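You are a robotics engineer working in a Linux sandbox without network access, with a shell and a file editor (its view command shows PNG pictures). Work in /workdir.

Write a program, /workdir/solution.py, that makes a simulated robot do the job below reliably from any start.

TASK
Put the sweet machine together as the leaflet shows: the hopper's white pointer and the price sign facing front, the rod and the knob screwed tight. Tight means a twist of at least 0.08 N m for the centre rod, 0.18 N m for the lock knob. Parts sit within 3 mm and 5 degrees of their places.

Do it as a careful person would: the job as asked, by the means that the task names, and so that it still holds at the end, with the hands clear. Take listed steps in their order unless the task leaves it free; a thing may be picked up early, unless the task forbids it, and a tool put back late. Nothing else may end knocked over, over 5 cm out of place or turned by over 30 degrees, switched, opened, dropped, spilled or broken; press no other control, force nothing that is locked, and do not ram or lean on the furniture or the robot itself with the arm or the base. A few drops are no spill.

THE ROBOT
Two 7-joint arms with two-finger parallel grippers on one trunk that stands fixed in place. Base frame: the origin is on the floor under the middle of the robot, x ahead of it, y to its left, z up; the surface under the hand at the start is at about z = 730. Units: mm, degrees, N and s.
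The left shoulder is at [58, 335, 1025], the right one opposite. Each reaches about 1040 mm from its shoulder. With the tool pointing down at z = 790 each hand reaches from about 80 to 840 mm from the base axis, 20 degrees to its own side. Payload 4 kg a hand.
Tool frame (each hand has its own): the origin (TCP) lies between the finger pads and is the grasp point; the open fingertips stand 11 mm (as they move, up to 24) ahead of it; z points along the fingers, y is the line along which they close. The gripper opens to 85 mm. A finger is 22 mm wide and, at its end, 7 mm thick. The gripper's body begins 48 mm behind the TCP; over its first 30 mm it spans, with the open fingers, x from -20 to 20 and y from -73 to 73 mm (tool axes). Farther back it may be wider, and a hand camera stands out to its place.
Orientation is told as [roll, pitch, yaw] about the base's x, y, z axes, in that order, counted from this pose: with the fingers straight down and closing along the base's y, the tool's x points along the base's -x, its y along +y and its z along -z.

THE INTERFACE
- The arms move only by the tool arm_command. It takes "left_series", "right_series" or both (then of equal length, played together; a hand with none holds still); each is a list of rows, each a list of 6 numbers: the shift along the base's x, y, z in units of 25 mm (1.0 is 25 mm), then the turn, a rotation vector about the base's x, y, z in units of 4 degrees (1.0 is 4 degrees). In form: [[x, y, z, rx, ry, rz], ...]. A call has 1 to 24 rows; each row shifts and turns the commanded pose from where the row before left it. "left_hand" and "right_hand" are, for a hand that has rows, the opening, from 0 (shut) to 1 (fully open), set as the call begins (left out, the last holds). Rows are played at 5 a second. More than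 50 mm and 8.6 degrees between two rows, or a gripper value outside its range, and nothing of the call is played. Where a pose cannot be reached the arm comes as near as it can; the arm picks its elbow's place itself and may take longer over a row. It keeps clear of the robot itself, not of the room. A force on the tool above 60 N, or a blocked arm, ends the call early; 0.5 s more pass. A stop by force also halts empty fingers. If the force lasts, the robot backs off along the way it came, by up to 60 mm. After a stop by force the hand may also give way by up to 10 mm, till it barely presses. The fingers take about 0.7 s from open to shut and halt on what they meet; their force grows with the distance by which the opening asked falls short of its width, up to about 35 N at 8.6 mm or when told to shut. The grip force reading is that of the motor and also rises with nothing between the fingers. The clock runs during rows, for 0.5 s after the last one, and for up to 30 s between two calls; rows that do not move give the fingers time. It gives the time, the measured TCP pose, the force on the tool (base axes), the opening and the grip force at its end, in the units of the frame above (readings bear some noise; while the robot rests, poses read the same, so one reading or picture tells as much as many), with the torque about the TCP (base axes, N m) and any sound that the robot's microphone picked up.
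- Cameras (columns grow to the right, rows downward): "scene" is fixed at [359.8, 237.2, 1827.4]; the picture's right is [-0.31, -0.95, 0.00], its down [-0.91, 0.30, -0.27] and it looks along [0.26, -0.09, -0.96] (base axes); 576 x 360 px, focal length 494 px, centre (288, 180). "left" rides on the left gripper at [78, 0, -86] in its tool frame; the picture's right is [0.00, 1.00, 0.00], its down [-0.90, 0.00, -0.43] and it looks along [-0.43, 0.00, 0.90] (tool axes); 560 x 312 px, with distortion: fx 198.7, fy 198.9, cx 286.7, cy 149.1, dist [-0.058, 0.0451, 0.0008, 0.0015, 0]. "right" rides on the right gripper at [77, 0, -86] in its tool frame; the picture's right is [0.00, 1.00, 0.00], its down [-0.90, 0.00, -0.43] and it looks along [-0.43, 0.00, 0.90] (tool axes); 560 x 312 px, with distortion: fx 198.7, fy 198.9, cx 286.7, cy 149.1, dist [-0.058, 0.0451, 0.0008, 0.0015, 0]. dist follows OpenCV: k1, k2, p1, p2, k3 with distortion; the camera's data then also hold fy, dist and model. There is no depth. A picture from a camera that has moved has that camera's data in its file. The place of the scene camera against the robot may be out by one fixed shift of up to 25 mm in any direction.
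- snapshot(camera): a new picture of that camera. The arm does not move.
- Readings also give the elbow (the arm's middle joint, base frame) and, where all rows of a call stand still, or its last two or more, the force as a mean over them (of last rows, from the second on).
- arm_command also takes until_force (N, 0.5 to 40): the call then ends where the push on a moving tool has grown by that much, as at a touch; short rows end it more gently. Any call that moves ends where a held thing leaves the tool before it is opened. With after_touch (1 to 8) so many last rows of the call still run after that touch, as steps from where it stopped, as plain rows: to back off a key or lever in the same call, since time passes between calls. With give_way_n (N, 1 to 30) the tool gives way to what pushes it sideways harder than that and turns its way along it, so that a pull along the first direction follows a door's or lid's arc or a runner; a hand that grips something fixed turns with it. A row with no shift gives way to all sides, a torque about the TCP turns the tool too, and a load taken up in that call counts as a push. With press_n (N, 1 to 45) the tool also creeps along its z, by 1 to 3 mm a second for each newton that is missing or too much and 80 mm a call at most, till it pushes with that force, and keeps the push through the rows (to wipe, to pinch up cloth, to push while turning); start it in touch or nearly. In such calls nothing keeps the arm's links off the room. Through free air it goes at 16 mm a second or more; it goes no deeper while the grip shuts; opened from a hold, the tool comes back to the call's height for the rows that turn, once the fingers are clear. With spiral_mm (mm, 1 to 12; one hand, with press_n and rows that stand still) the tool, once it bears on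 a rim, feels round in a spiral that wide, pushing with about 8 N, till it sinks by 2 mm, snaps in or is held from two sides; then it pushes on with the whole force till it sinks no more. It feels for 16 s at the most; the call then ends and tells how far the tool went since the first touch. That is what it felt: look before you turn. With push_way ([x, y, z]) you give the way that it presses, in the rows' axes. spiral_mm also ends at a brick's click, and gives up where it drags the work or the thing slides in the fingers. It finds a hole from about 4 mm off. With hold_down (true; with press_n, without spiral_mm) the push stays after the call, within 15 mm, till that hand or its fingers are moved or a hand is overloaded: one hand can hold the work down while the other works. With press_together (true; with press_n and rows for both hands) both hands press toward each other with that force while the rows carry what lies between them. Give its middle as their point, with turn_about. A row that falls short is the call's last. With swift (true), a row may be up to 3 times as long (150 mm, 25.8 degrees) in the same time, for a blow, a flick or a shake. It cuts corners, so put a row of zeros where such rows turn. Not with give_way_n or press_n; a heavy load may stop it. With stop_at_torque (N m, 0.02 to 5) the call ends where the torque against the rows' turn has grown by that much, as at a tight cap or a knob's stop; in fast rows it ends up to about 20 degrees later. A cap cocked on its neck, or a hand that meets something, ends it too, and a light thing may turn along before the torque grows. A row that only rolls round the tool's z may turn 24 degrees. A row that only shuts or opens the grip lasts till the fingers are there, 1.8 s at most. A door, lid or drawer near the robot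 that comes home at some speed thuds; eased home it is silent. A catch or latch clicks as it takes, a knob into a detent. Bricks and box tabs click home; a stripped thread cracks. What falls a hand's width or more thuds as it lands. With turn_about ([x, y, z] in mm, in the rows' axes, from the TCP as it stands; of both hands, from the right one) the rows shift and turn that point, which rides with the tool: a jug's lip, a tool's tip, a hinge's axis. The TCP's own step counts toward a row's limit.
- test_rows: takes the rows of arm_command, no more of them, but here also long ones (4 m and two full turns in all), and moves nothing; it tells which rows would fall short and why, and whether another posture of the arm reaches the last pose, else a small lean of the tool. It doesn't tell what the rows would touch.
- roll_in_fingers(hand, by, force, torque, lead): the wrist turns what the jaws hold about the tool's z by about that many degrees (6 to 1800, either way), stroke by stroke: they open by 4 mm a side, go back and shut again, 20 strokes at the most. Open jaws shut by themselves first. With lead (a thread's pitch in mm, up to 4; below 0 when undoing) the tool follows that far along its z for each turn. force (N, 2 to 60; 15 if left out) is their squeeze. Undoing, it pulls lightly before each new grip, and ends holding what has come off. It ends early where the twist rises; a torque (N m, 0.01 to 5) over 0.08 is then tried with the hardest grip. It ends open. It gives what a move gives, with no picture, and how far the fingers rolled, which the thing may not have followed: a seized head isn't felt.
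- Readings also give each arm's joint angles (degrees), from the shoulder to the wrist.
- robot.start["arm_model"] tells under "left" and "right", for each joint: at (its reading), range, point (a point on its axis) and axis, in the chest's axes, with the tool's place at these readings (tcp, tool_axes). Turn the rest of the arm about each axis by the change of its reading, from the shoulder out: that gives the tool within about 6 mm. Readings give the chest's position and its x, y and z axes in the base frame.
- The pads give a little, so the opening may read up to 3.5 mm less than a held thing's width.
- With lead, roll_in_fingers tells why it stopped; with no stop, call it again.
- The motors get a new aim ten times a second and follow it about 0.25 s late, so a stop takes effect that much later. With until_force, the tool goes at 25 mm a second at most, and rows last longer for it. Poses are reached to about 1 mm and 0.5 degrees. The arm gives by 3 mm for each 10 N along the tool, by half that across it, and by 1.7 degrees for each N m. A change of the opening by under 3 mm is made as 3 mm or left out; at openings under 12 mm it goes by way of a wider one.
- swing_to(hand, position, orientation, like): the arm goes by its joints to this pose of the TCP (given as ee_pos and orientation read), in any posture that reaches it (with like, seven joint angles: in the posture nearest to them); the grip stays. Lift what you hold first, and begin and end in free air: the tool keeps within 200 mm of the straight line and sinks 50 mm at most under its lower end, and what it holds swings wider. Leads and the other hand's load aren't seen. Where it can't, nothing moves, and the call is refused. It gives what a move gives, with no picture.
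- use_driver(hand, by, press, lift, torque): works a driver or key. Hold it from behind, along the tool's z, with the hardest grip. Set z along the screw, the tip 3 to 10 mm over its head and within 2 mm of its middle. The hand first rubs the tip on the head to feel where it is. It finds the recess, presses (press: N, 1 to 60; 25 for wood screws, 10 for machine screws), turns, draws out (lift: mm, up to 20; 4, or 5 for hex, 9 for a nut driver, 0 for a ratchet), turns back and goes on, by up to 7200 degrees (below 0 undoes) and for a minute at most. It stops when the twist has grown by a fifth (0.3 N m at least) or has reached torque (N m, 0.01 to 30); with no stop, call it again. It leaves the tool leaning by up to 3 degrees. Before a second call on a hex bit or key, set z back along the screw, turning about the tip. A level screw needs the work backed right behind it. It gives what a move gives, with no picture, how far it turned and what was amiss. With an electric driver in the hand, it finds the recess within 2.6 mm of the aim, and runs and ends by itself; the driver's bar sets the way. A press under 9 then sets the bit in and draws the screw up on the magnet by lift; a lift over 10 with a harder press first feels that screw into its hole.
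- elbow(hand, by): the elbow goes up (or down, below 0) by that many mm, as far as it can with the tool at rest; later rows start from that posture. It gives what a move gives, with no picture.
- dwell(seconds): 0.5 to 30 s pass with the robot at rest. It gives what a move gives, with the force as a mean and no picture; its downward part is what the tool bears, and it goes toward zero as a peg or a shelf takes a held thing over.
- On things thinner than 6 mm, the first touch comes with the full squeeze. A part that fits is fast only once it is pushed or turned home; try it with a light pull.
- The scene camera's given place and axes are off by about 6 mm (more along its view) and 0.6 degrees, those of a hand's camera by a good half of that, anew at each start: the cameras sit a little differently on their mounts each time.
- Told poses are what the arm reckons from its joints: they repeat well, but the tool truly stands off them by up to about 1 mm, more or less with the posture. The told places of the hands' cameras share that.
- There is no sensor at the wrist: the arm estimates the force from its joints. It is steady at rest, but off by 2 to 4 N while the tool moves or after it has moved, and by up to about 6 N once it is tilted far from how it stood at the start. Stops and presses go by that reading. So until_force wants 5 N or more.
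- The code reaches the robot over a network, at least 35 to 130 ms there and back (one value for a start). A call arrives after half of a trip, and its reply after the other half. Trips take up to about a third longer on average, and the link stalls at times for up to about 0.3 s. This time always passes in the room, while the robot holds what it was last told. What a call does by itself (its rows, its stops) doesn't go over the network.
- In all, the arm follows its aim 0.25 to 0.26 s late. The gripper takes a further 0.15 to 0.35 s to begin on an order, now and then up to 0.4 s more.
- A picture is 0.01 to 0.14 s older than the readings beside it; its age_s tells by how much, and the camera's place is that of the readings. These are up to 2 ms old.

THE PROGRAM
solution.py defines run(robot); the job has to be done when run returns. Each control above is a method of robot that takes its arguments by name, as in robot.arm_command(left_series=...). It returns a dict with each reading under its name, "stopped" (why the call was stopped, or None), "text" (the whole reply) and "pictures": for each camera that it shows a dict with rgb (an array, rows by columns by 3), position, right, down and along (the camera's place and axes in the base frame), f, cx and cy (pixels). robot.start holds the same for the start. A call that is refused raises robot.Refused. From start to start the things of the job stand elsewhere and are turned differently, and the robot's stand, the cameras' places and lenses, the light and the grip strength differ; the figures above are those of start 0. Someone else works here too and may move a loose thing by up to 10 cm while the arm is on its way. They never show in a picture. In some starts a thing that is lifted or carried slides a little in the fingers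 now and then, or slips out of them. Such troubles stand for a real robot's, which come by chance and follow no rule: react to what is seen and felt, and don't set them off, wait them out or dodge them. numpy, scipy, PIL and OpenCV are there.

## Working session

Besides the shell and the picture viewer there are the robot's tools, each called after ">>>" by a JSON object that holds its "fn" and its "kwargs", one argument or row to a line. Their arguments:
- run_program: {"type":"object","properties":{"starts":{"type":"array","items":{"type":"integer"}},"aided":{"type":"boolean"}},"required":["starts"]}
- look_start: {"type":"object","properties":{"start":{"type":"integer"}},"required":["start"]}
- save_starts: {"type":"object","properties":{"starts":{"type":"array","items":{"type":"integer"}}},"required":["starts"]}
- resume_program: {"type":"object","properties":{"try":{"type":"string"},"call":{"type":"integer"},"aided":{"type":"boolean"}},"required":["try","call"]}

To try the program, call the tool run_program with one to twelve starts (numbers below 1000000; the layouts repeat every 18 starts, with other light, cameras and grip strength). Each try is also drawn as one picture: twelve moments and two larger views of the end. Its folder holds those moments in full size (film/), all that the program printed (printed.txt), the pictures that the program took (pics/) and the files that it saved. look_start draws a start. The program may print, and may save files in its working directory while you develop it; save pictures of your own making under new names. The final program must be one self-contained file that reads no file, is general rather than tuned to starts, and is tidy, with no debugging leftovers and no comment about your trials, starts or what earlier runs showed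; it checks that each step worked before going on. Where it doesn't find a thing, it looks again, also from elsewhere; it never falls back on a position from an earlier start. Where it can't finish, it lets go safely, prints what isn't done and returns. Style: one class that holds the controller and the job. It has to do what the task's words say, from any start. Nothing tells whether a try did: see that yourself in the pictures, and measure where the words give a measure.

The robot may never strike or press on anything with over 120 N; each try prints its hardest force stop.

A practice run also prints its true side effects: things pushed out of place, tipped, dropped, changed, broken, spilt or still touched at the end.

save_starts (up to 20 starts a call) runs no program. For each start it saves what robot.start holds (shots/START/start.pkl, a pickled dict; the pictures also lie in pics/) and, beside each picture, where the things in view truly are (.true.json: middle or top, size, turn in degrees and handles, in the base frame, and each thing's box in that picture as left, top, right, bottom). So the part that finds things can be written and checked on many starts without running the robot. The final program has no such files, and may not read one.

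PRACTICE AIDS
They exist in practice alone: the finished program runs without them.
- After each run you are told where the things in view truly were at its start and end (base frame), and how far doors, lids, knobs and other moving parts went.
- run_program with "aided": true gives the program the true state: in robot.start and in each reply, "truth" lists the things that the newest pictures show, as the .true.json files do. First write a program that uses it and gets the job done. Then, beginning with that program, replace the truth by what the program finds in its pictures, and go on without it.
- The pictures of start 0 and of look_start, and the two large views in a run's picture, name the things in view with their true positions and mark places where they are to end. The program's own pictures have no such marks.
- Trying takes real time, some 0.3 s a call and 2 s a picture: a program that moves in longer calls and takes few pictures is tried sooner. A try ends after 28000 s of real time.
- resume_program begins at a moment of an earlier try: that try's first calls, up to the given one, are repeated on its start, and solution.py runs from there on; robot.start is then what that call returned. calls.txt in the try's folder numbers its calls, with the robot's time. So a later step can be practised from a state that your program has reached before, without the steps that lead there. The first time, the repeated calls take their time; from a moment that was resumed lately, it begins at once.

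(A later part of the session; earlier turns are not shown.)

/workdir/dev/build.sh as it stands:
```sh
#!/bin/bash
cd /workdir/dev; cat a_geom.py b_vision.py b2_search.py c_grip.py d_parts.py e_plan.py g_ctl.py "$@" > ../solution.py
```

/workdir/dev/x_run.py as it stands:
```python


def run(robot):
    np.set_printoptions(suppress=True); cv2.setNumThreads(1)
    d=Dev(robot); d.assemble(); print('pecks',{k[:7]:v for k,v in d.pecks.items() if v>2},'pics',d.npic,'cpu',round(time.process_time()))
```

View /workdir/tmp/m.png

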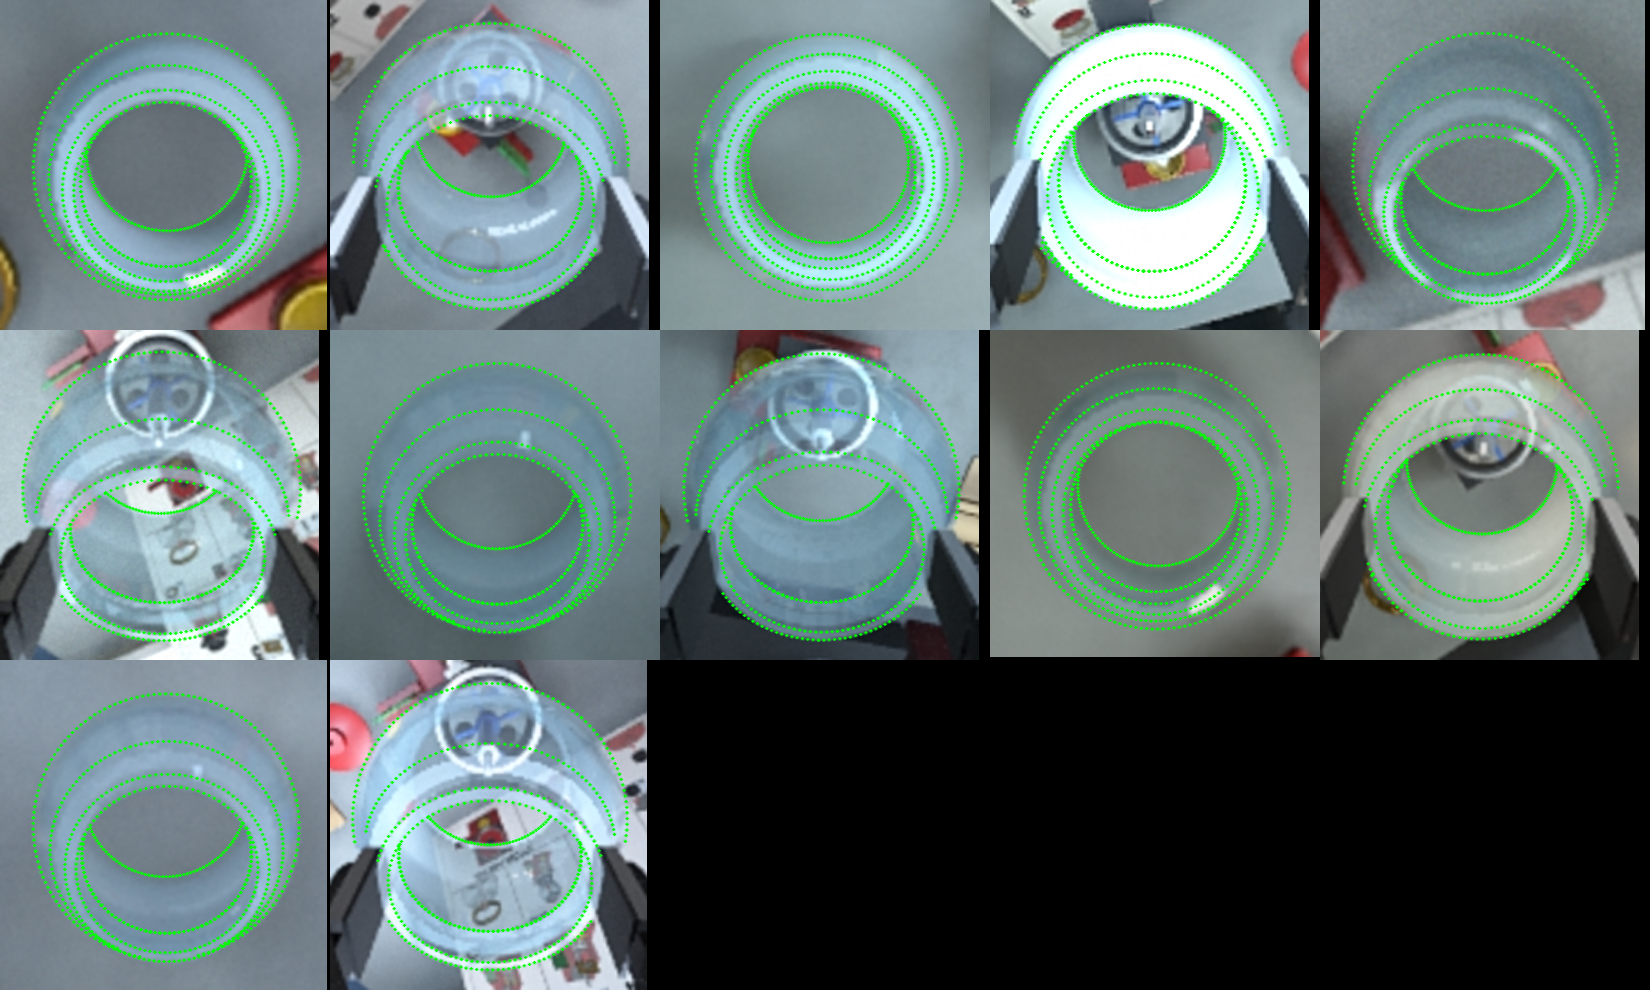

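```bash
cd /workdir && export OMP_NUM_THREADS=1 && dev/build.sh x_dev.py x_run.py && wc -l dev/*.py solution.py && cat dev/a_geom.py dev/b_vision.py
```

```text
   242 dev/a_geom.py
   185 dev/b2_search.py
   144 dev/b_vision.py
   100 dev/bundle.py
    29 dev/bundle2.py
    30 dev/c_grip.py
    12 dev/crop.py
   189 dev/d_parts.py
    21 dev/e1.py
    24 dev/e2.py
    12 dev/e3.py
    38 dev/e4.py
    18 dev/e5.py
   228 dev/e_plan.py
   629 dev/g_ctl.py
    29 dev/kin.py
    44 dev/lib0.py
    45 dev/lib1.py
    21 dev/mont.py
    83 dev/shapefit.py
    79 dev/tools.py
    75 dev/x_dev.py
   132 dev/x_phys.py
     5 dev/x_run.py
  1727 solution.py
  4141 total
"""Assembles the sweet machine of the leaflet with two arms and their hand cameras.

Lengths are in mm, angles in degrees. A pose is a 4 x 4 matrix.
"""
import contextlib
import functools
import itertools
from types import SimpleNamespace as Record

import cv2
import numpy as np
from scipy.ndimage import gaussian_filter
from scipy.spatial.transform import Rotation

# ---------------------------------------------------------------- poses

UP = np.array([0.0, 0.0, 1.0])
TABLE = 730.0


def shift(x=0.0, y=0.0, z=0.0):
    pose = np.eye(4)
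    pose[:3, 3] = x, y, z
    return pose


def turn(axis, angle):
    i, j = {"x": (1, 2), "y": (2, 0), "z": (0, 1)}[axis]
    c, s = np.cos(np.radians(angle)), np.sin(np.radians(angle))
    pose = np.eye(4)
    pose[i, i], pose[i, j], pose[j, i], pose[j, j] = c, -s, s, c
    return pose


def about(point, angle):
    """A turn about the upright line through the point."""
    return shift(*point) @ turn("z", angle) @ shift(*-point)


def twist(step):
    """The pose of a shift and a rotation vector."""
    pose = shift(*step[:3])
    pose[:3, :3] = cv2.Rodrigues(np.radians(np.asarray(step[3:6], float)))[0]
    return pose


def inverse(pose):
    back = np.eye(4)
    back[:3, :3] = pose[:3, :3].T
    back[:3, 3] = -pose[:3, :3].T @ pose[:3, 3]
    return back


def apply(pose, points):
    return np.asarray(points, float) @ pose[:3, :3].T + pose[:3, 3]


def difference(start, end):
    """Shift and rotation vector, in the outer axes, from one pose to another."""
    rotation = Rotation.from_matrix(end[:3, :3] @ start[:3, :3].T)
    return np.r_[end[:3, 3] - start[:3, 3], rotation.as_rotvec(degrees=True)]


def heading(vector):
    return np.degrees(np.arctan2(vector[1], vector[0]))


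def upright(pose):
    """The pose, set straight on the table."""
    return shift(*pose[:2, 3], TABLE) @ turn("z", heading(pose[:2, 0]))


def wrap(angle, period=360.0):
    return (angle + period / 2) % period - period / 2


def norm(vector):
    return np.linalg.norm(vector, axis=-1)


def unit(vector):
    vector = np.asarray(vector, float)
    return vector / np.maximum(norm(vector), 1e-9)[..., None]


DOWN = turn("y", 180)

# ---------------------------------------------------------------- shapes


def segment(start, end, spacing=2.0):
    """Points on a straight edge, and the edge's direction at each."""
    span = np.subtract(end, start)
    count = max(1, round(norm(span) / spacing))
    return start + np.outer((np.arange(count) + 0.5) / count, span), np.tile(unit(span), (count, 1))


def circle(radius, z, axis=(0.0, 0.0), count=None):
    angles = np.linspace(0, 2 * np.pi, count or max(12, round(np.pi * radius)), endpoint=False)
    c, s = np.cos(angles), np.sin(angles)
    return np.c_[axis[0] + radius * c, axis[1] + radius * s, z + 0 * c], np.c_[-s, c, 0 * c]


def joined(edges):
    return tuple(np.vstack([np.zeros((0, 3)), *(edge[k] for edge in edges)]) for k in (0, 1))


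def half_planes(outline):
    outline = np.array(outline, float)
    sides = np.roll(outline, -1, 0) - outline
    normals = unit(sides[:, ::-1] * [1, -1])
    offsets = (normals * outline).sum(1)
    sign = np.sign(offsets - normals @ outline.mean(0))
    return outline, normals * sign[:, None], offsets * sign


def prism(outline, low, high, frame=np.eye(4)):
    """A convex outline in x and y, drawn out along z."""
    outline, normals, offsets = half_planes(outline)
    normals = np.vstack([np.c_[normals, np.zeros(len(normals))], UP, -UP]) @ frame[:3, :3].T
    offsets = np.r_[offsets, high, -low] + normals @ frame[:3, 3]
    foot, top = (apply(frame, np.c_[outline, np.full(len(outline), z)]) for z in (low, high))
    lines = [*zip(foot, np.roll(foot, 1, 0)), *zip(top, np.roll(top, 1, 0)), *zip(foot, top)]
    return Record(axis=None, normals=normals, offsets=offsets, lines=lines, corners=np.vstack([foot, top]),
                  pieces=[np.vstack([foot, top])])


def box(x0, x1, y0, y1, z0, z1, frame=np.eye(4)):
    return prism([(x0, y0), (x1, y0), (x1, y1), (x0, y1)], min(z0, z1), max(z0, z1), frame)


def lathe(outline, axis=(0.0, 0.0)):
    """A convex outline in radius and z, turned about an upright axis."""
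    outline, normals, offsets = half_planes(outline)
    outer = (outline[:, 0] > 0) | (np.roll(outline[:, 0], -1) > 0)
    rims = np.array([circle(radius, z, axis, 16)[0] for radius, z in outline])
    sectors = [rims[:, [k - 1, k]] for k in range(16)] if outline[:, 0].min() > 25 else [rims]
    return Record(axis=np.array(axis, float), outline=outline, sides=normals, normals=normals[outer],
                  offsets=offsets[outer], corners=rims.reshape(-1, 3), pieces=[piece.reshape(-1, 3) for piece in sectors])


def tube(inner, outer, low, high, axis=(0.0, 0.0)):
    return lathe([(inner, low), (outer, low), (outer, high), (inner, high)], axis)


def distance(solids, points):
    """How far the points lie outside the solids at least; below 0 inside."""
    flat = np.asarray(points, np.float32).reshape(-1, 3).T
    nearest = np.full(flat.shape[1], np.inf, np.float32)
    for solid in solids:
        place = flat
        if solid.axis is not None:
            place = np.stack([np.hypot(flat[0] - solid.axis[0], flat[1] - solid.axis[1]), flat[2]])
        np.minimum(nearest, (solid.normals @ place - solid.offsets[:, None]).max(0), out=nearest)
    return nearest.reshape(np.shape(points)[:-1])


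def edges_of(solids, spacing):
    """Points on the outer edges of the united solids, and the edges' directions."""
    edges = []
    for solid in solids:
        if solid.axis is None:
            edges += [segment(a, b, spacing) for a, b in solid.lines]
        else:
            edges += [circle(radius, z, solid.axis, max(12, round(2 * np.pi * radius / spacing)))
                      for radius, z in solid.outline if radius > 0]
    points, tangents = joined(edges)
    across = unit(np.cross(tangents, np.where(np.abs(tangents[:, 2:]) > 0.9, [1.0, 0, 0], UP)))
    angles = np.radians(np.arange(16) * 22.5 + 11)[:, None, None]
    around = points + 0.3 * (np.cos(angles) * across + np.sin(angles) * np.cross(tangents, across))
    outer = (distance(solids, around) < 0).sum(0) <= 6
    return points[outer], tangents[outer]


def contours_of(body, eye):
    """Points where a sight line grazes the round faces, and the contours' directions."""
    edges = []
    if body.belly:
        centre, radii = body.belly
        far = (eye - centre) / radii
        across = unit(np.cross(far, UP))
        plane = np.array([across, np.cross(unit(far), across), UP])
        ring, tangents = circle(np.sqrt(max(1 - 1 / (far @ far), 0)), 0, count=150)
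        points = centre + (far / (far @ far) + ring @ plane) * radii
        near = distance(body.solids, points) < 1.5
        return points[near], unit(tangents @ plane * radii)[near]
    for solid in body.solids:
        if solid.axis is None:
            continue
        offset = eye[:2] - solid.axis
        for a, b, normal in zip(solid.outline, np.roll(solid.outline, -1, 0), solid.sides):
            if normal[0] < 0.3:
                continue
            cosine = (a[0] - normal[1] / normal[0] * (eye[2] - a[1])) / max(norm(offset), 1e-6)
            for side in (-1, 1) if abs(cosine) < 0.95 else ():
                frame = shift(*solid.axis) @ turn("z", heading(offset) + side * np.degrees(np.arccos(cosine)))
                edges.append(segment(*apply(frame, [(a[0], 0, a[1]), (b[0], 0, b[1])])))
    return joined(edges)


def shape(solids, tint="grey", marks=(), spacing=2.0, seen=None, belly=None):
    """A body. marks are further edges that show on it, seen the solids that can hide something from a camera.

    belly is the centre and the radii of an ellipsoid that gives the body's contour.
    """
    corners = np.vstack([solid.corners for solid in solids])
    points, tangents = joined([edges_of(solids, spacing), *marks])
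    low, high = corners.min(0), corners.max(0)
    return Record(solids=solids, seen=seen or solids, tint=tint, points=points, tangents=tangents, belly=belly,
                  corners=corners, low=low, high=high, middle=(low + high) / 2)


def clearance(body, pose, other, where, enough=20.0):
    """The gap between two bodies, up to enough."""
    gap = enough
    for a, b, between in ((body, other, inverse(where) @ pose), (other, body, inverse(pose) @ where)):
        points = apply(between, a.points)
        points = points[((points > b.low - gap) & (points < b.high + gap)).all(1)]
        if len(points):
            gap = min(gap, distance(b.solids, points).min())
    return gap


def hidden(body, pose, points, eye, margin=-0.15):
    """Which of the points the body hides from the eye."""
    back = inverse(pose)
    points, eye = apply(back, points), apply(back, eye)
    ways = unit(eye - points) + 1e-9
    pad = max(margin, 0.0)
    a, b = (body.low - pad - points) / ways, (body.high + pad - points) / ways
    enter = np.maximum(np.minimum(a, b).max(1), 0.5)
    leave = np.minimum(np.maximum(a, b).min(1), norm(eye - points))
    covered = np.zeros(len(points), bool)
    active = np.flatnonzero(enter < leave)
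    while len(active):
        gap = distance(body.seen, points[active] + ways[active] * enter[active, None]) - margin
        covered[active] = gap < 0
        enter[active] += np.maximum(gap, 1.2)
        active = active[(gap >= 0) & (enter[active] < leave[active])]
    return covered


# ---------------------------------------------------------------- seeing


def make_view(picture, camera, tool, opening):
    """A hand's picture with its told camera pose; camera holds the mount's correction."""
    axes = np.column_stack([picture["right"], picture["down"], picture["along"]])
    told = shift(*picture["position"])
    told[:3, :3] = Rotation.from_matrix(axes).as_matrix()
    smooth = cv2.GaussianBlur(np.float32(picture["rgb"]), (0, 0), 0.6)
    grain = np.median(norm(cv2.Sobel(np.sqrt(smooth + 4), cv2.CV_32F, 1, 0, scale=2)))
    return Record(told=told, camera=camera, smooth=smooth, grain=grain,
                  focal=np.array([picture["f"], picture.get("fy", picture["f"])]),
                  centre=np.array([picture["cx"], picture["cy"]]) - 0.5,
                  lens=np.array(picture.get("dist", np.zeros(5)), float), tool=tool,
                  gripper=gripper_shape(round(opening)))


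def eye_of(view):
    return view.told @ twist(view.camera.error)


def project(view, points):
    local = apply(inverse(eye_of(view)), points)
    depth = np.maximum(local[..., 2], 1e-3)
    x, y = np.clip(local[..., 0] / depth, -3, 3), np.clip(local[..., 1] / depth, -3, 3)
    k1, k2, p1, p2, k3 = view.lens
    r2 = x * x + y * y
    radial = 1 + r2 * (k1 + r2 * (k2 + r2 * k3))
    u = x * radial + 2 * p1 * x * y + p2 * (r2 + 2 * x * x)
    v = y * radial + p1 * (r2 + 2 * y * y) + 2 * p2 * x * y
    return np.stack([u, v], -1) * view.focal * (1 + view.camera.error[6] / 100) + view.centre


def in_frame(view, pixels, border=3):
    rows, columns = view.smooth.shape[:2]
    return ((pixels >= border) & (pixels < [columns - 1 - border, rows - 1 - border])).all(-1)


def sample(image, pixels):
    pixels = np.asarray(pixels, np.float32)
    if pixels.ndim == 2:
        return sample(image, pixels[:, None])[:, 0]
    return cv2.remap(image, pixels, None, cv2.INTER_LINEAR, borderMode=cv2.BORDER_REPLICATE)


def in_sight(view, points, body, pose, blockers):
    """The numbers of those points on the body that the view shows."""
    keep = np.flatnonzero(in_frame(view, project(view, points)))
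    covers = [(body, pose, -0.15), (view.gripper, view.tool, 1.5)] + [(other, where, 0.3) for other, where in blockers]
    for other, where, margin in covers:
        if len(keep):
            keep = keep[~hidden(other, where, points[keep], eye_of(view)[:3, 3], margin)]
    return keep


def visible_edges(view, body, pose, blockers=()):
    """The body's edge points and directions, in its own frame, that the view can show."""
    eye = apply(inverse(pose), eye_of(view)[:3, 3])
    points, tangents = joined([(body.points, body.tangents), contours_of(body, eye)])
    keep = np.flatnonzero(np.abs((unit(points - eye) * tangents).sum(1)) < 0.96)
    keep = keep[in_sight(view, apply(pose, points[keep]), body, pose, blockers)]
    return points[keep], tangents[keep]


def badge_shown(views, part, pose, blockers):
    """Above 0 if the part's badge stands out from both its sides at this pose, below 0 if not, 0 if out of sight."""
    lines = apply(pose, part.badge.lines)
    total, weight = 0.0, 0.3
    for view in views:
        shown = functools.reduce(np.intersect1d, (in_sight(view, line, part.body, pose, blockers) for line in lines))
        pixels = project(view, lines[:, shown])
        if len(shown) < 4:
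            continue
        along = unit(pixels[1, -1] - pixels[1, 0])
        width = abs((pixels[2, 0] - pixels[0, 0]) @ (along[::-1] * [1, -1]))
        ridges = []
        for nudge in (-0.2, -0.1, 0, 0.1, 0.2):
            light = sample(view.smooth, pixels + nudge * (pixels[2] - pixels[0]))[..., 0].mean(1) + 5
            ridges.append((part.badge.sign * np.log(light[1] / light[::2])).min())
        trust = np.clip((width - 2) / 4, 0, 1) * len(shown) / lines.shape[1]
        total, weight = total + trust * np.clip(max(ridges) - 0.08, -0.08, 0.2), weight + trust
    return total / weight


def edge_profiles(view, points, tangents, reach):
    """Where the edge points fall in the view, their normals there and the contrast along these."""
    pixels = project(view, points)
    along = project(view, points + tangents * 0.5) - pixels
    length = norm(along)
    along = unit(along)
    normals = along[:, ::-1] * [1, -1]
    steps = np.arange(-reach - 0.5, reach + 0.51, 0.5)
    lines = pixels[:, None] + steps[:, None] * normals[:, None]
    colours = sum(sample(view.smooth, lines + side * along[:, None]) for side in (-1, 0, 1)) / 3
    contrast = norm(colours[:, 2:] - colours[:, :-2]) * 8 / np.sqrt(colours.mean((1, 2)) + 4)[:, None]
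    return pixels, normals, steps[1:-1], contrast / (view.grain + 0.5), length


def nearest_edges(steps, contrast, spread):
    """For each profile the offset to its likeliest edge, and how far that can be trusted."""
    left, middle, right = contrast[:, :-2], contrast[:, 1:-1], contrast[:, 2:]
    peak = (middle > left) & (middle >= right)
    offsets = steps[1:-1] + 0.25 * (right - left) / np.where(peak, 2 * middle - left - right, np.inf)
    strength = np.clip((middle - 0.9) / 3, 0, 1) * (middle / (contrast.max(1, keepdims=True) + 1e-6)) ** 0.7
    chance = peak * strength * np.exp(-0.5 * (offsets / spread) ** 2)
    total = chance.sum(1)
    return (chance * offsets).sum(1) / (total + 1e-9), np.minimum(total, 1.0)


def fit(sightings, place, prior, spreads=(4, 3, 2, 1.5, 1, 0.8, 0.8)):
    """Moves bodies, and cameras if wanted, till their edges meet those in the views.

    sightings lists (view, body, blockers). place(x) gives a pose for each of them and may set camera errors;
    prior is how far each x is expected to lie from 0. Gives x and the share of the edges met.
    """
    prior = np.asarray(prior, float)
    x, shown = np.zeros(len(prior)), None
    for number, spread in enumerate(spreads):
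        poses = place(x)
        if number % 3 == 0:
            shown = [visible_edges(view, body, pose, blockers)
                     for (view, body, blockers), pose in zip(sightings, poses)]
        used = [i for i, (points, _) in enumerate(shown) if len(points)]
        if not used:
            return x, 0.0
        found = []
        for i in used:
            pixels, normals, steps, contrast, length = edge_profiles(
                sightings[i][0], apply(poses[i], shown[i][0]), shown[i][1] @ poses[i][:3, :3].T,
                np.ceil(2.5 * spread))
            offsets, trust = nearest_edges(steps, contrast, spread)
            length = np.minimum(length, 1.0)
            found.append((pixels, normals, offsets, trust, length, trust * length * 40 / (trust @ length + 40)))
        pixels, normals, offsets, trust, length, weights = (np.concatenate(column) for column in zip(*found))
        slopes = []
        for nudge in np.eye(len(x)) * 0.02:
            moved = place(x + nudge)
            there = np.vstack([project(sightings[i][0], apply(moved[i], shown[i][0])) for i in used])
            slopes.append(((there - pixels) * normals).sum(1) / 0.02)
        weighted = np.array(slopes) * weights
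        normal = weighted @ np.transpose(slopes) + np.diag(prior ** -2)
        x = x + np.linalg.solve(normal, weighted @ offsets - x / prior ** 2) * (1.4 if spread > 1 else 1.1)
    place(x)
    return x, float(trust @ length / length.sum())
```

```bash
cd /workdir && cat dev/b2_search.py dev/c_grip.py dev/d_parts.py
```

```text
# ---------------------------------------------------------------- searching the table

WORKTOP = np.array([[150.0, -750.0], [1140.0, 750.0]])


def tint_of(colours, tint, valid):
    """How well each colour agrees with the tint, given that most of the valid ones are the table's grey."""
    grey = np.median(colours[valid], 0) + 1
    balance = np.median(colours[valid] / (colours[valid].mean(-1, keepdims=True) + 1), 0) + 1e-3
    r, g, b = np.moveaxis(colours / balance / (colours.max(-1, keepdims=True) + 15), -1, 0)
    hues = dict(red=r - np.maximum(g, b), yellow=np.minimum(r, g) - b, blue=(b - r) * 0.6, green=g - np.maximum(r, b))
    if tint in hues:
        return np.clip((hues[tint] - 0.05) / 0.13, 0, 1)
    plain = np.clip((0.24 - np.max(list(hues.values()), 0)) / 0.1, 0, 1)
    light = np.where(valid, colours.mean(-1), grey.mean())
    ratio = (light + 1) / (cv2.medianBlur(light.astype(np.uint8), 51) + 1.0)
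    shades = dict(dark=(0.85 - ratio) / 0.2, white=np.maximum(ratio - 1, light / 255 - 0.85) / 0.12)
    return plain * np.clip(shades.get(tint, 1.0), 0, 1)


def shadow(sheet, solids, pose):
    """The cells of the sheet that the solids cover, as seen from its camera."""
    mask = np.zeros(sheet.size[::-1], np.uint8)
    for corners in (piece for solid in solids for piece in solid.pieces):
        rays = apply(pose, corners) - sheet.eye
        cells = (sheet.eye + rays * (TABLE - sheet.eye[2]) / np.minimum(rays[:, 2:], -5))[:, :2] - sheet.corner
        cv2.fillConvexPoly(mask, cv2.convexHull(np.int32(cells / sheet.cell * 8)), 1, shift=3)
    return mask


def lay_out(view, area, cell):
    """A sheet: the view laid on the table's plane, with its edges' directions as doubled angles."""
    size = tuple(np.int32((area[1] - area[0]) / cell))
    sheet = Record(view=view, eye=eye_of(view)[:3, 3], corner=area[0] + cell / 2, cell=cell, size=size)
    steps = [low + (np.arange(2 * count) + 0.5) * cell / 2 for low, count in zip(area[0], size)]
    places = np.stack(np.meshgrid(*steps, [TABLE]), -1)[:, :, 0]
    pixels = np.array([np.float32(project(view, row)) for row in np.array_split(places.reshape(-1, 3), 4)])
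    pixels = pixels.reshape(*places.shape[:2], 2)
    colours = sample(view.smooth, pixels)
    dx, dy = (cv2.Sobel(np.sqrt(colours + 4), cv2.CV_32F, k, 1 - k, scale=2) for k in (1, 0))
    energy = (dx * dx + dy * dy).sum(2)
    edges = np.dstack([(dy * dy - dx * dx).sum(2), -(2 * dx * dy).sum(2)]) / (energy + (2 * view.grain + 1) ** 2)[..., None]
    sheet.edges, sheet.clutter, sheet.colours = (cv2.resize(image, size, interpolation=cv2.INTER_AREA)
                                                 for image in (edges, np.float32(energy > 120), colours))
    steepness = -unit(places[::2, ::2] - sheet.eye)[..., 2]
    free = ~widened(shadow(sheet, view.gripper.seen, view.tool), 3)
    sheet.weight = np.float32(np.clip((steepness - 0.5) / 0.3, 0, 1) * in_frame(view, pixels[::2, ::2]) * free)
    return sheet


def layer(sheets, evidence, height, pad):
    """The sheets' mean evidence for a level plane at that height, with a border of pad cells."""
    total = 0.0
    for sheet, image in zip(sheets, evidence):
        scale = max((sheet.eye[2] - height) / (sheet.eye[2] - TABLE), 0.01)
        foot = (sheet.eye[:2] - sheet.corner) / sheet.cell
        total = total + cv2.warpAffine(image, np.c_[np.eye(2) * scale, foot * (1 - scale) + pad],
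                                       np.add(sheet.size, 2 * pad))
    return [np.ascontiguousarray(total[..., k] / (total[..., 3] + 0.4)) for k in range(3)]


def template(body, rest):
    """Level edges of the resting body, weighted by how often they show from above, and points within it."""
    points, tangents = apply(rest, body.points), body.tangents @ rest[:3, :3].T
    usable = np.flatnonzero((np.abs(tangents[:, 2]) < 0.92) & (points[:, 2] < TABLE + 175))
    eyes = [(0, 0), (200, 0), (-200, 0), (0, 200), (0, -200)]
    weights = np.mean([~hidden(body, rest, points[usable], [*eye, TABLE + 430]) for eye in eyes], 0) ** 2
    chosen = usable[np.searchsorted(np.cumsum(weights), (np.arange(60) + 0.5) / 60 * weights.sum())]
    inside = np.random.default_rng(0).uniform(body.low, body.high, (4000, 3))
    inside = apply(rest, inside[distance(body.solids, inside) < 0])
    return points[chosen], tangents[chosen], inside[inside[:, 2] < points[chosen, 2].max()][:20]


def proposals(sheets, evidence, body, rests, period):
    """Poses at which the body's edges and tint match the sheets best, the best first."""
    cell, (columns, rows) = sheets[0].cell, sheets[0].size
    found = []
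    for rest in rests:
        points, tangents, inside = template(body, rest)
        radius = norm(np.vstack([points, inside])[:, :2]).max()
        layers, pad = {}, int(radius / cell) + 2
        span = period if abs(rest[2, 2]) > 0.99 else 360

        def shifted(point, channel):
            column, row, level = np.int32(np.round((point - TABLE * UP) / [cell, cell, 1.7 * cell])) + [pad, pad, 0]
            if level not in layers:
                layers[level] = layer(sheets, evidence, TABLE + level * 1.7 * cell, pad)
            return layers[level][channel][row:row + rows, column:column + columns]

        for angle in np.linspace(0, span, int(np.ceil(np.radians(span) * radius / cell / 1.7)), endpoint=False):
            turned = turn("z", angle)
            tinted = np.mean([shifted(point, 2) for point in apply(turned, inside)], 0)
            met = np.zeros_like(tinted)
            for point, tangent in zip(apply(turned, points), apply(turned, tangents)):
                doubled = 2 * np.radians(heading(tangent))
                for channel, share in enumerate((np.cos(doubled), np.sin(doubled))):
                    cv2.scaleAdd(shifted(point, channel), share / len(points), met, met)
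            score = met * (0.25 + tinted)
            for _ in range(2):
                _, best, _, peak = cv2.minMaxLoc(score)
                found.append((best, shift(*(sheets[0].corner + np.multiply(peak, cell))) @ turned @ rest))
                cv2.circle(score, peak, 5, 0, -1)
    kept = []
    for score, pose in sorted(found, key=lambda pair: -pair[0]):
        changes = [difference(other @ shift(*body.middle), pose @ shift(*body.middle)) for other in kept]
        near = [change for change in changes if norm(change[:3]) < 25]
        if len(near) < 5 and all(norm(change[:3]) > 10 or norm(change[3:]) > 20 for change in near):
            kept.append(pose)
        if len(kept) == 14 or score < 0.4 * max(found, key=lambda pair: pair[0])[0]:
            break
    return kept


def moved(pose, body, step):
    """The pose, shifted and turned about the body's middle, in the outer axes."""
    middle = apply(pose, body.middle)
    return shift(*middle) @ twist(step) @ shift(*-middle) @ pose


def refine(views, body, pose, blockers, prior=(5, 5, 0.5, 0.5, 0.5, 8), spreads=(3, 2, 1.5, 1, 1, 0.8)):
    """The pose that fits the nearest views best, and the share of the body's edges that they show there."""
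    middle = apply(pose, body.middle)
    views = [view for view in views if in_frame(view, project(view, middle), -2 * body.high[0] / 3)]
    views = sorted(views, key=lambda view: norm(view.told[:3, 3] - middle))[:5]
    step, share = fit([(view, body, blockers) for view in views],
                         lambda step: [moved(pose, body, step)] * len(views), prior, spreads)
    return moved(pose, body, step), share


def widened(mask, cells):
    return cv2.dilate(mask, np.ones((2 * cells + 1, 2 * cells + 1))) > 0


def search(sheets, body, rests, period, known, guesses=()):
    """The likeliest poses of the body, each with a score up to 1, leaving out what the known bodies explain."""
    whole, unexplained = [], []
    for sheet in sheets:
        tinted = tint_of(sheet.colours, body.tint, sheet.weight > 0)
        whole.append(np.float32(np.dstack([sheet.edges, tinted, np.ones_like(tinted)]) * sheet.weight[..., None]))
        covered = sum(shadow(sheet, other.solids, pose) for other, pose in known) + np.zeros_like(tinted)
        unexplained.append(whole[-1] * ~widened(covered, 1)[..., None])
    found = []
    for number, guess in enumerate([*guesses, *proposals(sheets, unexplained, body, rests, period)]):
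        pose, share = refine([sheet.view for sheet in sheets], body, guess, known)
        within, around, area = np.zeros(4), np.zeros(2), 1
        for sheet, image, rest in zip(sheets, whole if number < len(guesses) else unexplained, unexplained):
            mask = shadow(sheet, body.solids, pose)
            band = rest[..., 3] * (widened(mask, int(20 / sheet.cell)) & ~widened(mask, 2))
            within += image[mask > 0].sum(0)
            area = max(area, mask.sum())
            around += (band * sheet.clutter).sum(), band.sum()
        plain = np.clip(1.15 - 2.5 * around[0] / (around[1] + 1), 0.4, 1)
        shown = min(0.4 + 0.5 * within[3] / area, 1)
        expected = 1.25 if number < len(guesses) else 1.0
        found.append((share * plain * shown * expected * (0.2 + 0.8 * within[2] / (within[3] + 1)), pose))
    return sorted(found, key=lambda pair: -pair[0])


def convincing(thing, found):
    """Whether the best candidate is good and has no rival that lies or stands otherwise."""
    def same(pose):
        for twin in thing.badge.twins if thing.badge else [np.eye(4)]:
            change = difference(*(there @ shift(*thing.body.middle) for there in (found[0][1] @ twin, pose)))
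            if norm(change[:3]) < 8 and norm([*change[3:5], wrap(change[5], thing.period)]) < 12:
                return True
        return False

    return bool(found) and found[0][0] > 0.5 and all(same(pose) for score, pose in found if score > 0.85 * found[0][0])


def fit_part(sightings, frames, pose, pivot, prior, starts):
    """The pose that fits best, and its share: near the given one, unless one of the starts leads to a better.

    starts are steps about the pivot. frames take a pose from the first view's reckoning to that of each view.
    """
    fits = []
    for start, spread, bonus in [(0, np.minimum(prior, 1), 0.04)] + [(start, prior, 0) for start in starts]:
        def place(step):
            return [frame @ pivot @ twist(step + start) @ inverse(pivot) @ pose for frame in frames]

        step, share = fit(sightings, place, spread, (4, 3, 2, 1.5, 1, 1, 0.8, 0.8))
        fits.append((share + bonus, place(step)[0], share))
    return max(fits, key=lambda entry: entry[0])[1:]


# ---------------------------------------------------------------- the gripper

CAMERA = np.array([77.5, 0.0, -86.0])
SIGHT = unit([-0.31, 0.0, 0.95])
LIMB = shape([tube(0, 75, -30, 350)], spacing=15.0)


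def fingertip(opening):
    """How far the fingertips stand ahead of the TCP."""
    return np.sqrt(57.5 ** 2 - (opening / 2 - 5.7) ** 2) - 33.0


@functools.lru_cache(maxsize=None)
def gripper_shape(opening):
    half, tip = opening / 2, fingertip(opening)
    knuckle = np.array([62.0, -87.0]) + (1 - opening / 85) * np.array([-6.0, 23.5])
    solids = [box(-20, 20, -22, 22, -100, -60), box(-30, 30, -38, 38, -100, -74), tube(0, 47, -360, -92),
              box(20, 95, -22, 22, -112, -70), box(30, 92, -46, 46, -172, -140), box(-67, -30, -25, 25, -127, -83)]
    for side in (-1, 1):
        plane = np.array([[0, 0, side, 0], [side, 0, 0, 0], [0, 1, 0, 0], [0, 0, 0, 1.0]])
        solids += [
            prism([(half, tip), (half + 7.5, tip), (half + 8.5, tip - 38), (half, tip - 38)], -11, 11, plane),
            prism([(half + 1, tip - 37), (half + 14, tip - 34), (half + 32, tip - 47), (half + 32, tip - 57),
                   (half + 1, tip - 51)], -14, 14, plane),
            prism([(half + 32, tip - 49), (half + 19, tip - 53), knuckle + [-30, -6], knuckle + [7, -5],
                   knuckle + [7, 3]], -14, 14, plane),
            prism([(half + 1, tip - 41), (half + 14, tip - 43), (21, -80), (6, -75)], -20, 20, plane)]
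    return shape(solids, spacing=5.0, seen=solids[:2] + solids[6:])


# ---------------------------------------------------------------- the parts
# A part's frame stands as in the finished machine: z up from its underside, the front toward -y.

STANDOFF = 80.0
LIFT = 40.0
HOVER = 15.0
ALL_ROUND = range(0, 360, 15)
SEARCH_ORDER = ("block", "hopper", "domed lid", "dosing wheel", "catch dish", "stirrer", "lock knob", "small ring",
                "large ring", "coin plate", "coin box", "globe", "chute plate", "centre rod", "price sign")
SLIDES = [(0, 0, depth, 0, angle, 0) for depth, angle in ((0, 0), (4, 0), (8, 0), (3, 6), (3, -6))]
MISFITS = [(0, 0, height, x, y, 0) for height, x, y in (
    (6, 0, 0), (12, 0, 0), (0, 5, 0), (0, -5, 0), (6, 9, 0), (6, -9, 0), (6, 0, 9), (6, 0, -9))]


def base_shape():
    solids = [box(-55, 55, -105.6, 55.3, 0.5, 10.8), tube(0, 3.9, 10, 138.8), tube(0, 2.7, 138.8, 149.5),
              tube(25.2, 27.1, 10, 13.8, (0, -76.5)), box(58, 115.9, -61.9, -52, 0.5, 19.4),
              box(58, 115.9, -47.8, -38.1, 0.5, 19.4), box(58, 61.4, -52, -47.8, 0.5, 19.4),
              box(113.2, 115.9, -52, -47.8, 0.5, 19.4)]
    for side in (-1, 1):
        solids.append(box(side * 41.1, side * 45.7, -46, 46, 10, 94.5))
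        for end in (-1, 1):
            solids += [box(side * 28.3, side * 41.1, end * 43.7, end * 46, 10, 94.5),
                       box(side * 32.9, side * 41.1, end * 38.6, end * 43.7, 10, 94.5),
                       box(side * 28.3, side * 41.1, end * 35.4, end * 38.6, 10, 94.5)]
    return shape(solids, "red")


def block_shape():
    steps = [box(-40, 40, a, b, 7, 18) for a, b in ((-94.7, -82), (-77.6, -31.5), (-27.5, 18), (22, 35))]
    return shape([box(-40, 40, -94.7, 95, 0.5, 7), tube(8.6, 14.8, 7, 26.5, (0, 73.3))] + steps, "yellow")


def leaflet_shape():
    across = np.array([[0, 0, 1, 0], [1, 0, 0, 0], [0, 1, 0, 0], [0, 0, 0, 1.0]])
    sheet = shift(0, -96.5) @ turn("x", 63)
    rules = [[(-198, y, 0), (198, y, 0)] for y in (100, 189)] + [[(x, 100, 0), (x, 277, 0)] for x in (-119, -40, 40, 119)]
    return shape([prism([(-96.5, 0), (96.5, 0), (38.5, 265)], -210, 210, across)], spacing=6.0,
                 marks=[segment(*apply(sheet, ends), 6.0) for ends in rules])


def plate(width, height):
    return box(0.3 - width / 2, width / 2 - 0.3, -1.5, 1.5, 0.3, height - 0.3)


def grasps(point, width, leans, headings, bite=8.0, spare=10.0, ledge=0.0, sunk=True, cost=0.0):
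    """Ways to take a part. The fingers close along y, turned by a heading, and lean about that line.

    With sunk, the point's z is the lowest that the fingers get; else the pads reach past it by bite.
    ledge is the height over the table at which the machine stops the fingers.
    """
    found = []
    for lean, facing in itertools.product(leans, headings):
        depth = bite * np.cos(np.radians(lean)) + 11 * abs(np.sin(np.radians(lean)))
        centre = np.add(point, depth * UP * sunk)
        pose = turn("z", facing) @ shift(*centre) @ turn("y", lean) @ DOWN @ shift(z=bite - fingertip(width))
        found.append(Record(pose=pose, width=width, opening=min(width + 2 * spare, 85.0), lowest=centre[2] - depth,
                            ledge=ledge, cost=cost + (lean / 25) ** 2 * sunk))
    return found


def round_grasps(width, lowest, most=30, flats=0.0, **more):
    """flats is the heading at which the fingers meet two facets squarely."""
    return grasps((0, 0, lowest), width, range(-most, most + 1, 5), np.add(ALL_ROUND, flats), **more)


def wall_grasps(inner, outer, lowest, most, **more):
    return [grasp for side in (-1, 1) for grasp in grasps(
        (0, side * (inner + outer - 1.4) / 2, lowest), outer - inner + 1.4, range(-most, most + 1, 5), ALL_ROUND, **more)]


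def edge_grasps(height):
    """A plate by its side edges: at its middle to turn it over, at its top to set it in, best with its face in view."""
    at_top = grasps((0, 0, height - 17), 65, range(-40, 41, 5), (90, 270), ledge=95)
    for grasp in at_top:
        _, y, z = apply(grasp.pose, CAMERA)
        grasp.cost += (max(28 - abs(heading((z - height, y))), 0) / 8) ** 2 + 2 * (y > 0)
    return at_top + grasps((0, 0, height / 2), 65, [*range(-130, -44, 5), *range(45, 131, 5)], (90, 270),
                           bite=5, ledge=np.inf, sunk=False)


def badge(start, end, across, sign, twins):
    """A stripe, lighter (1) or darker (-1) than its sides, that tells a part from its turned twins."""
    line = np.linspace(start, end, 12)
    return Record(lines=np.array([line - across, line, line + across]), sign=sign, twins=[np.eye(4), *twins])


def end_over_end(height):
    return shift(z=height) @ turn("y", 180)


def part(body, seat, entry, holds, turns=(0,), rests=(0,), stands=None, **more):
    """seat is its place in the base's frame; entry how far over that it first meets the machine.

    turns are the turns about z that are as good as the seat, rests the tilts about x at which it may be found
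    on the table, stands those at which it can be put down, berths its places in the block's frame.
    A slim part needs a second camera to tell how it lies in the fingers.
    """
    def lying(tilt):
        tilted = turn("x", tilt) @ shift(*-body.middle)
        return shift(z=TABLE + 0.3 - apply(tilted, body.corners)[:, 2].min()) @ tilted

    traits = dict(screwed=False, flats=False, slim=False, badge=None, berths=()) | more
    return Record(body=body, seat=seat, entry=entry, grasps=holds, turns=turns, rests=[lying(tilt) for tilt in rests],
                  period=1 if turns is ALL_ROUND else 360 / len(turns),
                  stands=[lying(tilt) for tilt in stands or rests[:1]], **traits)


def fixtures():
    """The things that stay where they are."""
    shapes = dict(base=base_shape(), leaflet=leaflet_shape(), block=block_shape())
    return {name: Record(body=body, rests=[shift(z=TABLE)], period=360, badge=None, berths=())
            for name, body in shapes.items()}


def catalogue():
    """The parts in the leaflet's order."""
    hexagon = [(8.08 * np.cos(a), 8.08 * np.sin(a)) for a in np.radians(range(0, 360, 60))]
    pointer = [(-11, -49.8), (0, -63.7), (11, -49.8)]
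    thin = dict(bite=5, spare=7)
    spout = dict(bite=5, spare=6, ledge=50, sunk=False)
    pockets = [circle(8.5, 10.3, apply(turn("z", angle), [23, 0, 0])) for angle in (0, 120, 240)]
    return {
        "catch dish": part(
            shape([tube(0, 22, 0.3, 3), tube(20.9, 23.9, 0.3, 13.8)], "yellow"),
            shift(0, -76.5, 12), 4, round_grasps(48, 5.5, 15, bite=6, spare=7), ALL_ROUND),
        "coin box": part(
            shape([plate(65, 81.5), box(-25.8, 25.8, -31, -28, 0.5, 39.7), box(-25.8, -22.9, -28, -1.5, 0.5, 39.7),
                   box(22.9, 25.8, -28, -1.5, 0.5, 39.7), box(-22.9, 22.9, -28, -1.5, 0.5, 3)], "dark"),
            shift(0, 41.1, 12), 83, grasps((0, 0, 66), 65, range(-40, 41, 5), (90, 270), ledge=95)),
        "chute plate": part(
            shape([plate(65, 38), box(-13.7, 13.7, -24.1, -1.5, 19.7, 21.7), box(-13.7, 13.7, -20, -1.5, 33.3, 35.7),
                   box(-13.7, -10.9, -24.1, -1.5, 21.7, 33.3), box(10.9, 13.7, -24.1, -1.5, 21.7, 33.3)]),
            shift(0, -41.1, 12), 83,
            edge_grasps(38) + grasps((-16, 0, 28), 27, range(-130, -39, 5), (90,), **spout)
            + grasps((16, 0, 28), 27, range(40, 131, 5), (270,), **spout),
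            rests=(40.3, -90), stands=(40.3, -90), slim=True),
        "price sign": part(
            shape([plate(50, 62)], "green"), shift(87.3, -50, 8), 12,
            grasps((0, 0, 44), 3, range(-30, 31, 5), (0, 180), bite=10), rests=(90,), slim=True,
            berths=[shift(0, y, 7) for y in (20, -29.5, -79.8)],
            badge=badge((-18, -1.6, 53), (18, -1.6, 53), (0, 0, 7), 1,
                        [turn("z", 180), end_over_end(62), end_over_end(62) @ turn("z", 180)])),
        "coin plate": part(
            shape([plate(65, 42), box(-16.7, 16.7, -15.3, -7.9, 17, 23),
                   prism(np.multiply(hexagon, 0.75) + [0, 20], 1.5, 8.5, turn("x", 90))], "yellow"),
            shift(0, -41.1, 50), 45, edge_grasps(42), rests=(126, 90), stands=(52.5, 126), slim=True,
            badge=badge((-9, -1.6, 31.5), (9, -1.6, 31.5), (0, 0, 4.5), -1, [end_over_end(42)])),
        "hopper": part(
            shape([tube(4.3, 10, 0.3, 6.5), box(-49.8, 49.8, -49.8, 49.8, 6.5, 11.8), tube(38, 42, 11.8, 40.6),
                   prism(pointer, 6.5, 11.8)], "dark",
                  [circle(4.3, 11.8), circle(8.5, 11.8, (0, -24))]
                  + [segment(a, b, 0.6) for a, b in itertools.combinations(np.c_[pointer, [11.8] * 3], 2)]),
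            shift(z=89), 61, wall_grasps(38, 42, 20, 30, spare=7),
            badge=badge((0, -53, 12), (0, -58, 12), (14, 0, 0), 1, [turn("z", angle) for angle in (90, 180, 270)])),
        "dosing wheel": part(
            shape([tube(4.3, 36.3, 0.5, 10.3), tube(4.3, 11, 10.3, 21.8)], "white", pockets), shift(z=101), 49,
            round_grasps(22, 12, 35, 7.5, bite=6, spare=7), (0, 120, 240)),
        "stirrer": part(
            shape([tube(4.3, 10.8, 0.5, 15.4)] + [box(10, 32.8, -2, 2, 0.5, 4.2, turn("z", 90 * k)) for k in range(4)],
                  "blue"),
            shift(z=123), 27, round_grasps(22, 5.5, 30, 7.5, bite=6, spare=7), (0, 90, 180, 270)),
        "large ring": part(
            shape([tube(42.7, 49.9, 0.5, 15.3)]), shift(z=101), 49,
            wall_grasps(43, 50, 8, 15, ledge=131, **thin), ALL_ROUND),
        "centre rod": part(
            shape([prism(hexagon, 0, 72.5), tube(0, 2.7, 72.5, 104.7)]), shift(z=140.5), 10,
            grasps((0, 0, 45), 14, range(-30, 31, 5), range(0, 360, 60), bite=14, spare=8), ALL_ROUND,
            rests=(90,), screwed=True, flats=True, slim=True, berths=[shift(0, 73.3, 7)]),
        "globe": part(
            shape([tube(43.2, 46.3, 0, 12), lathe([(43.2, 12), (46.3, 12), (55.3, 28), (52, 28)]),
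                   lathe([(52, 28), (55.3, 28), (58.3, 44), (55, 44)]),
                   lathe([(55, 44), (58.3, 44), (56.2, 60), (52, 60)]),
                   lathe([(52, 60), (56.2, 60), (45.6, 79.7), (33.2, 79.7)]), tube(33.2, 37.3, 79.7, 94.8)],
                  belly=(45.5 * UP, np.array([58.6, 58.6, 54.5]))),
            shift(z=116.7), 129, round_grasps(75, 83, 20), ALL_ROUND),
        "small ring": part(
            shape([tube(38, 43.7, 0.4, 13.5)], "yellow"), shift(z=200), 46,
            wall_grasps(38.2, 44, 6.5, 20, ledge=212, **thin), ALL_ROUND),
        "domed lid": part(
            shape([tube(3.6, 30, 0.3, 6.1), lathe([(3.6, 6.1), (44, 6.1), (44, 8.7), (15.5, 17), (3.6, 17)]),
                   tube(3.6, 15.5, 17, 26.7)], "red"),
            shift(z=207.5), 38, round_grasps(31.2, 18, bite=6, spare=7), ALL_ROUND),
        "lock knob": part(
            shape([tube(0, 9, 0.3, 2.3), tube(0, 14.2, 2.3, 19.1)], "dark"), shift(z=235), 10.5,
            round_grasps(29.6, 3, 40, spare=7), ALL_ROUND, screwed=True),
    }
```

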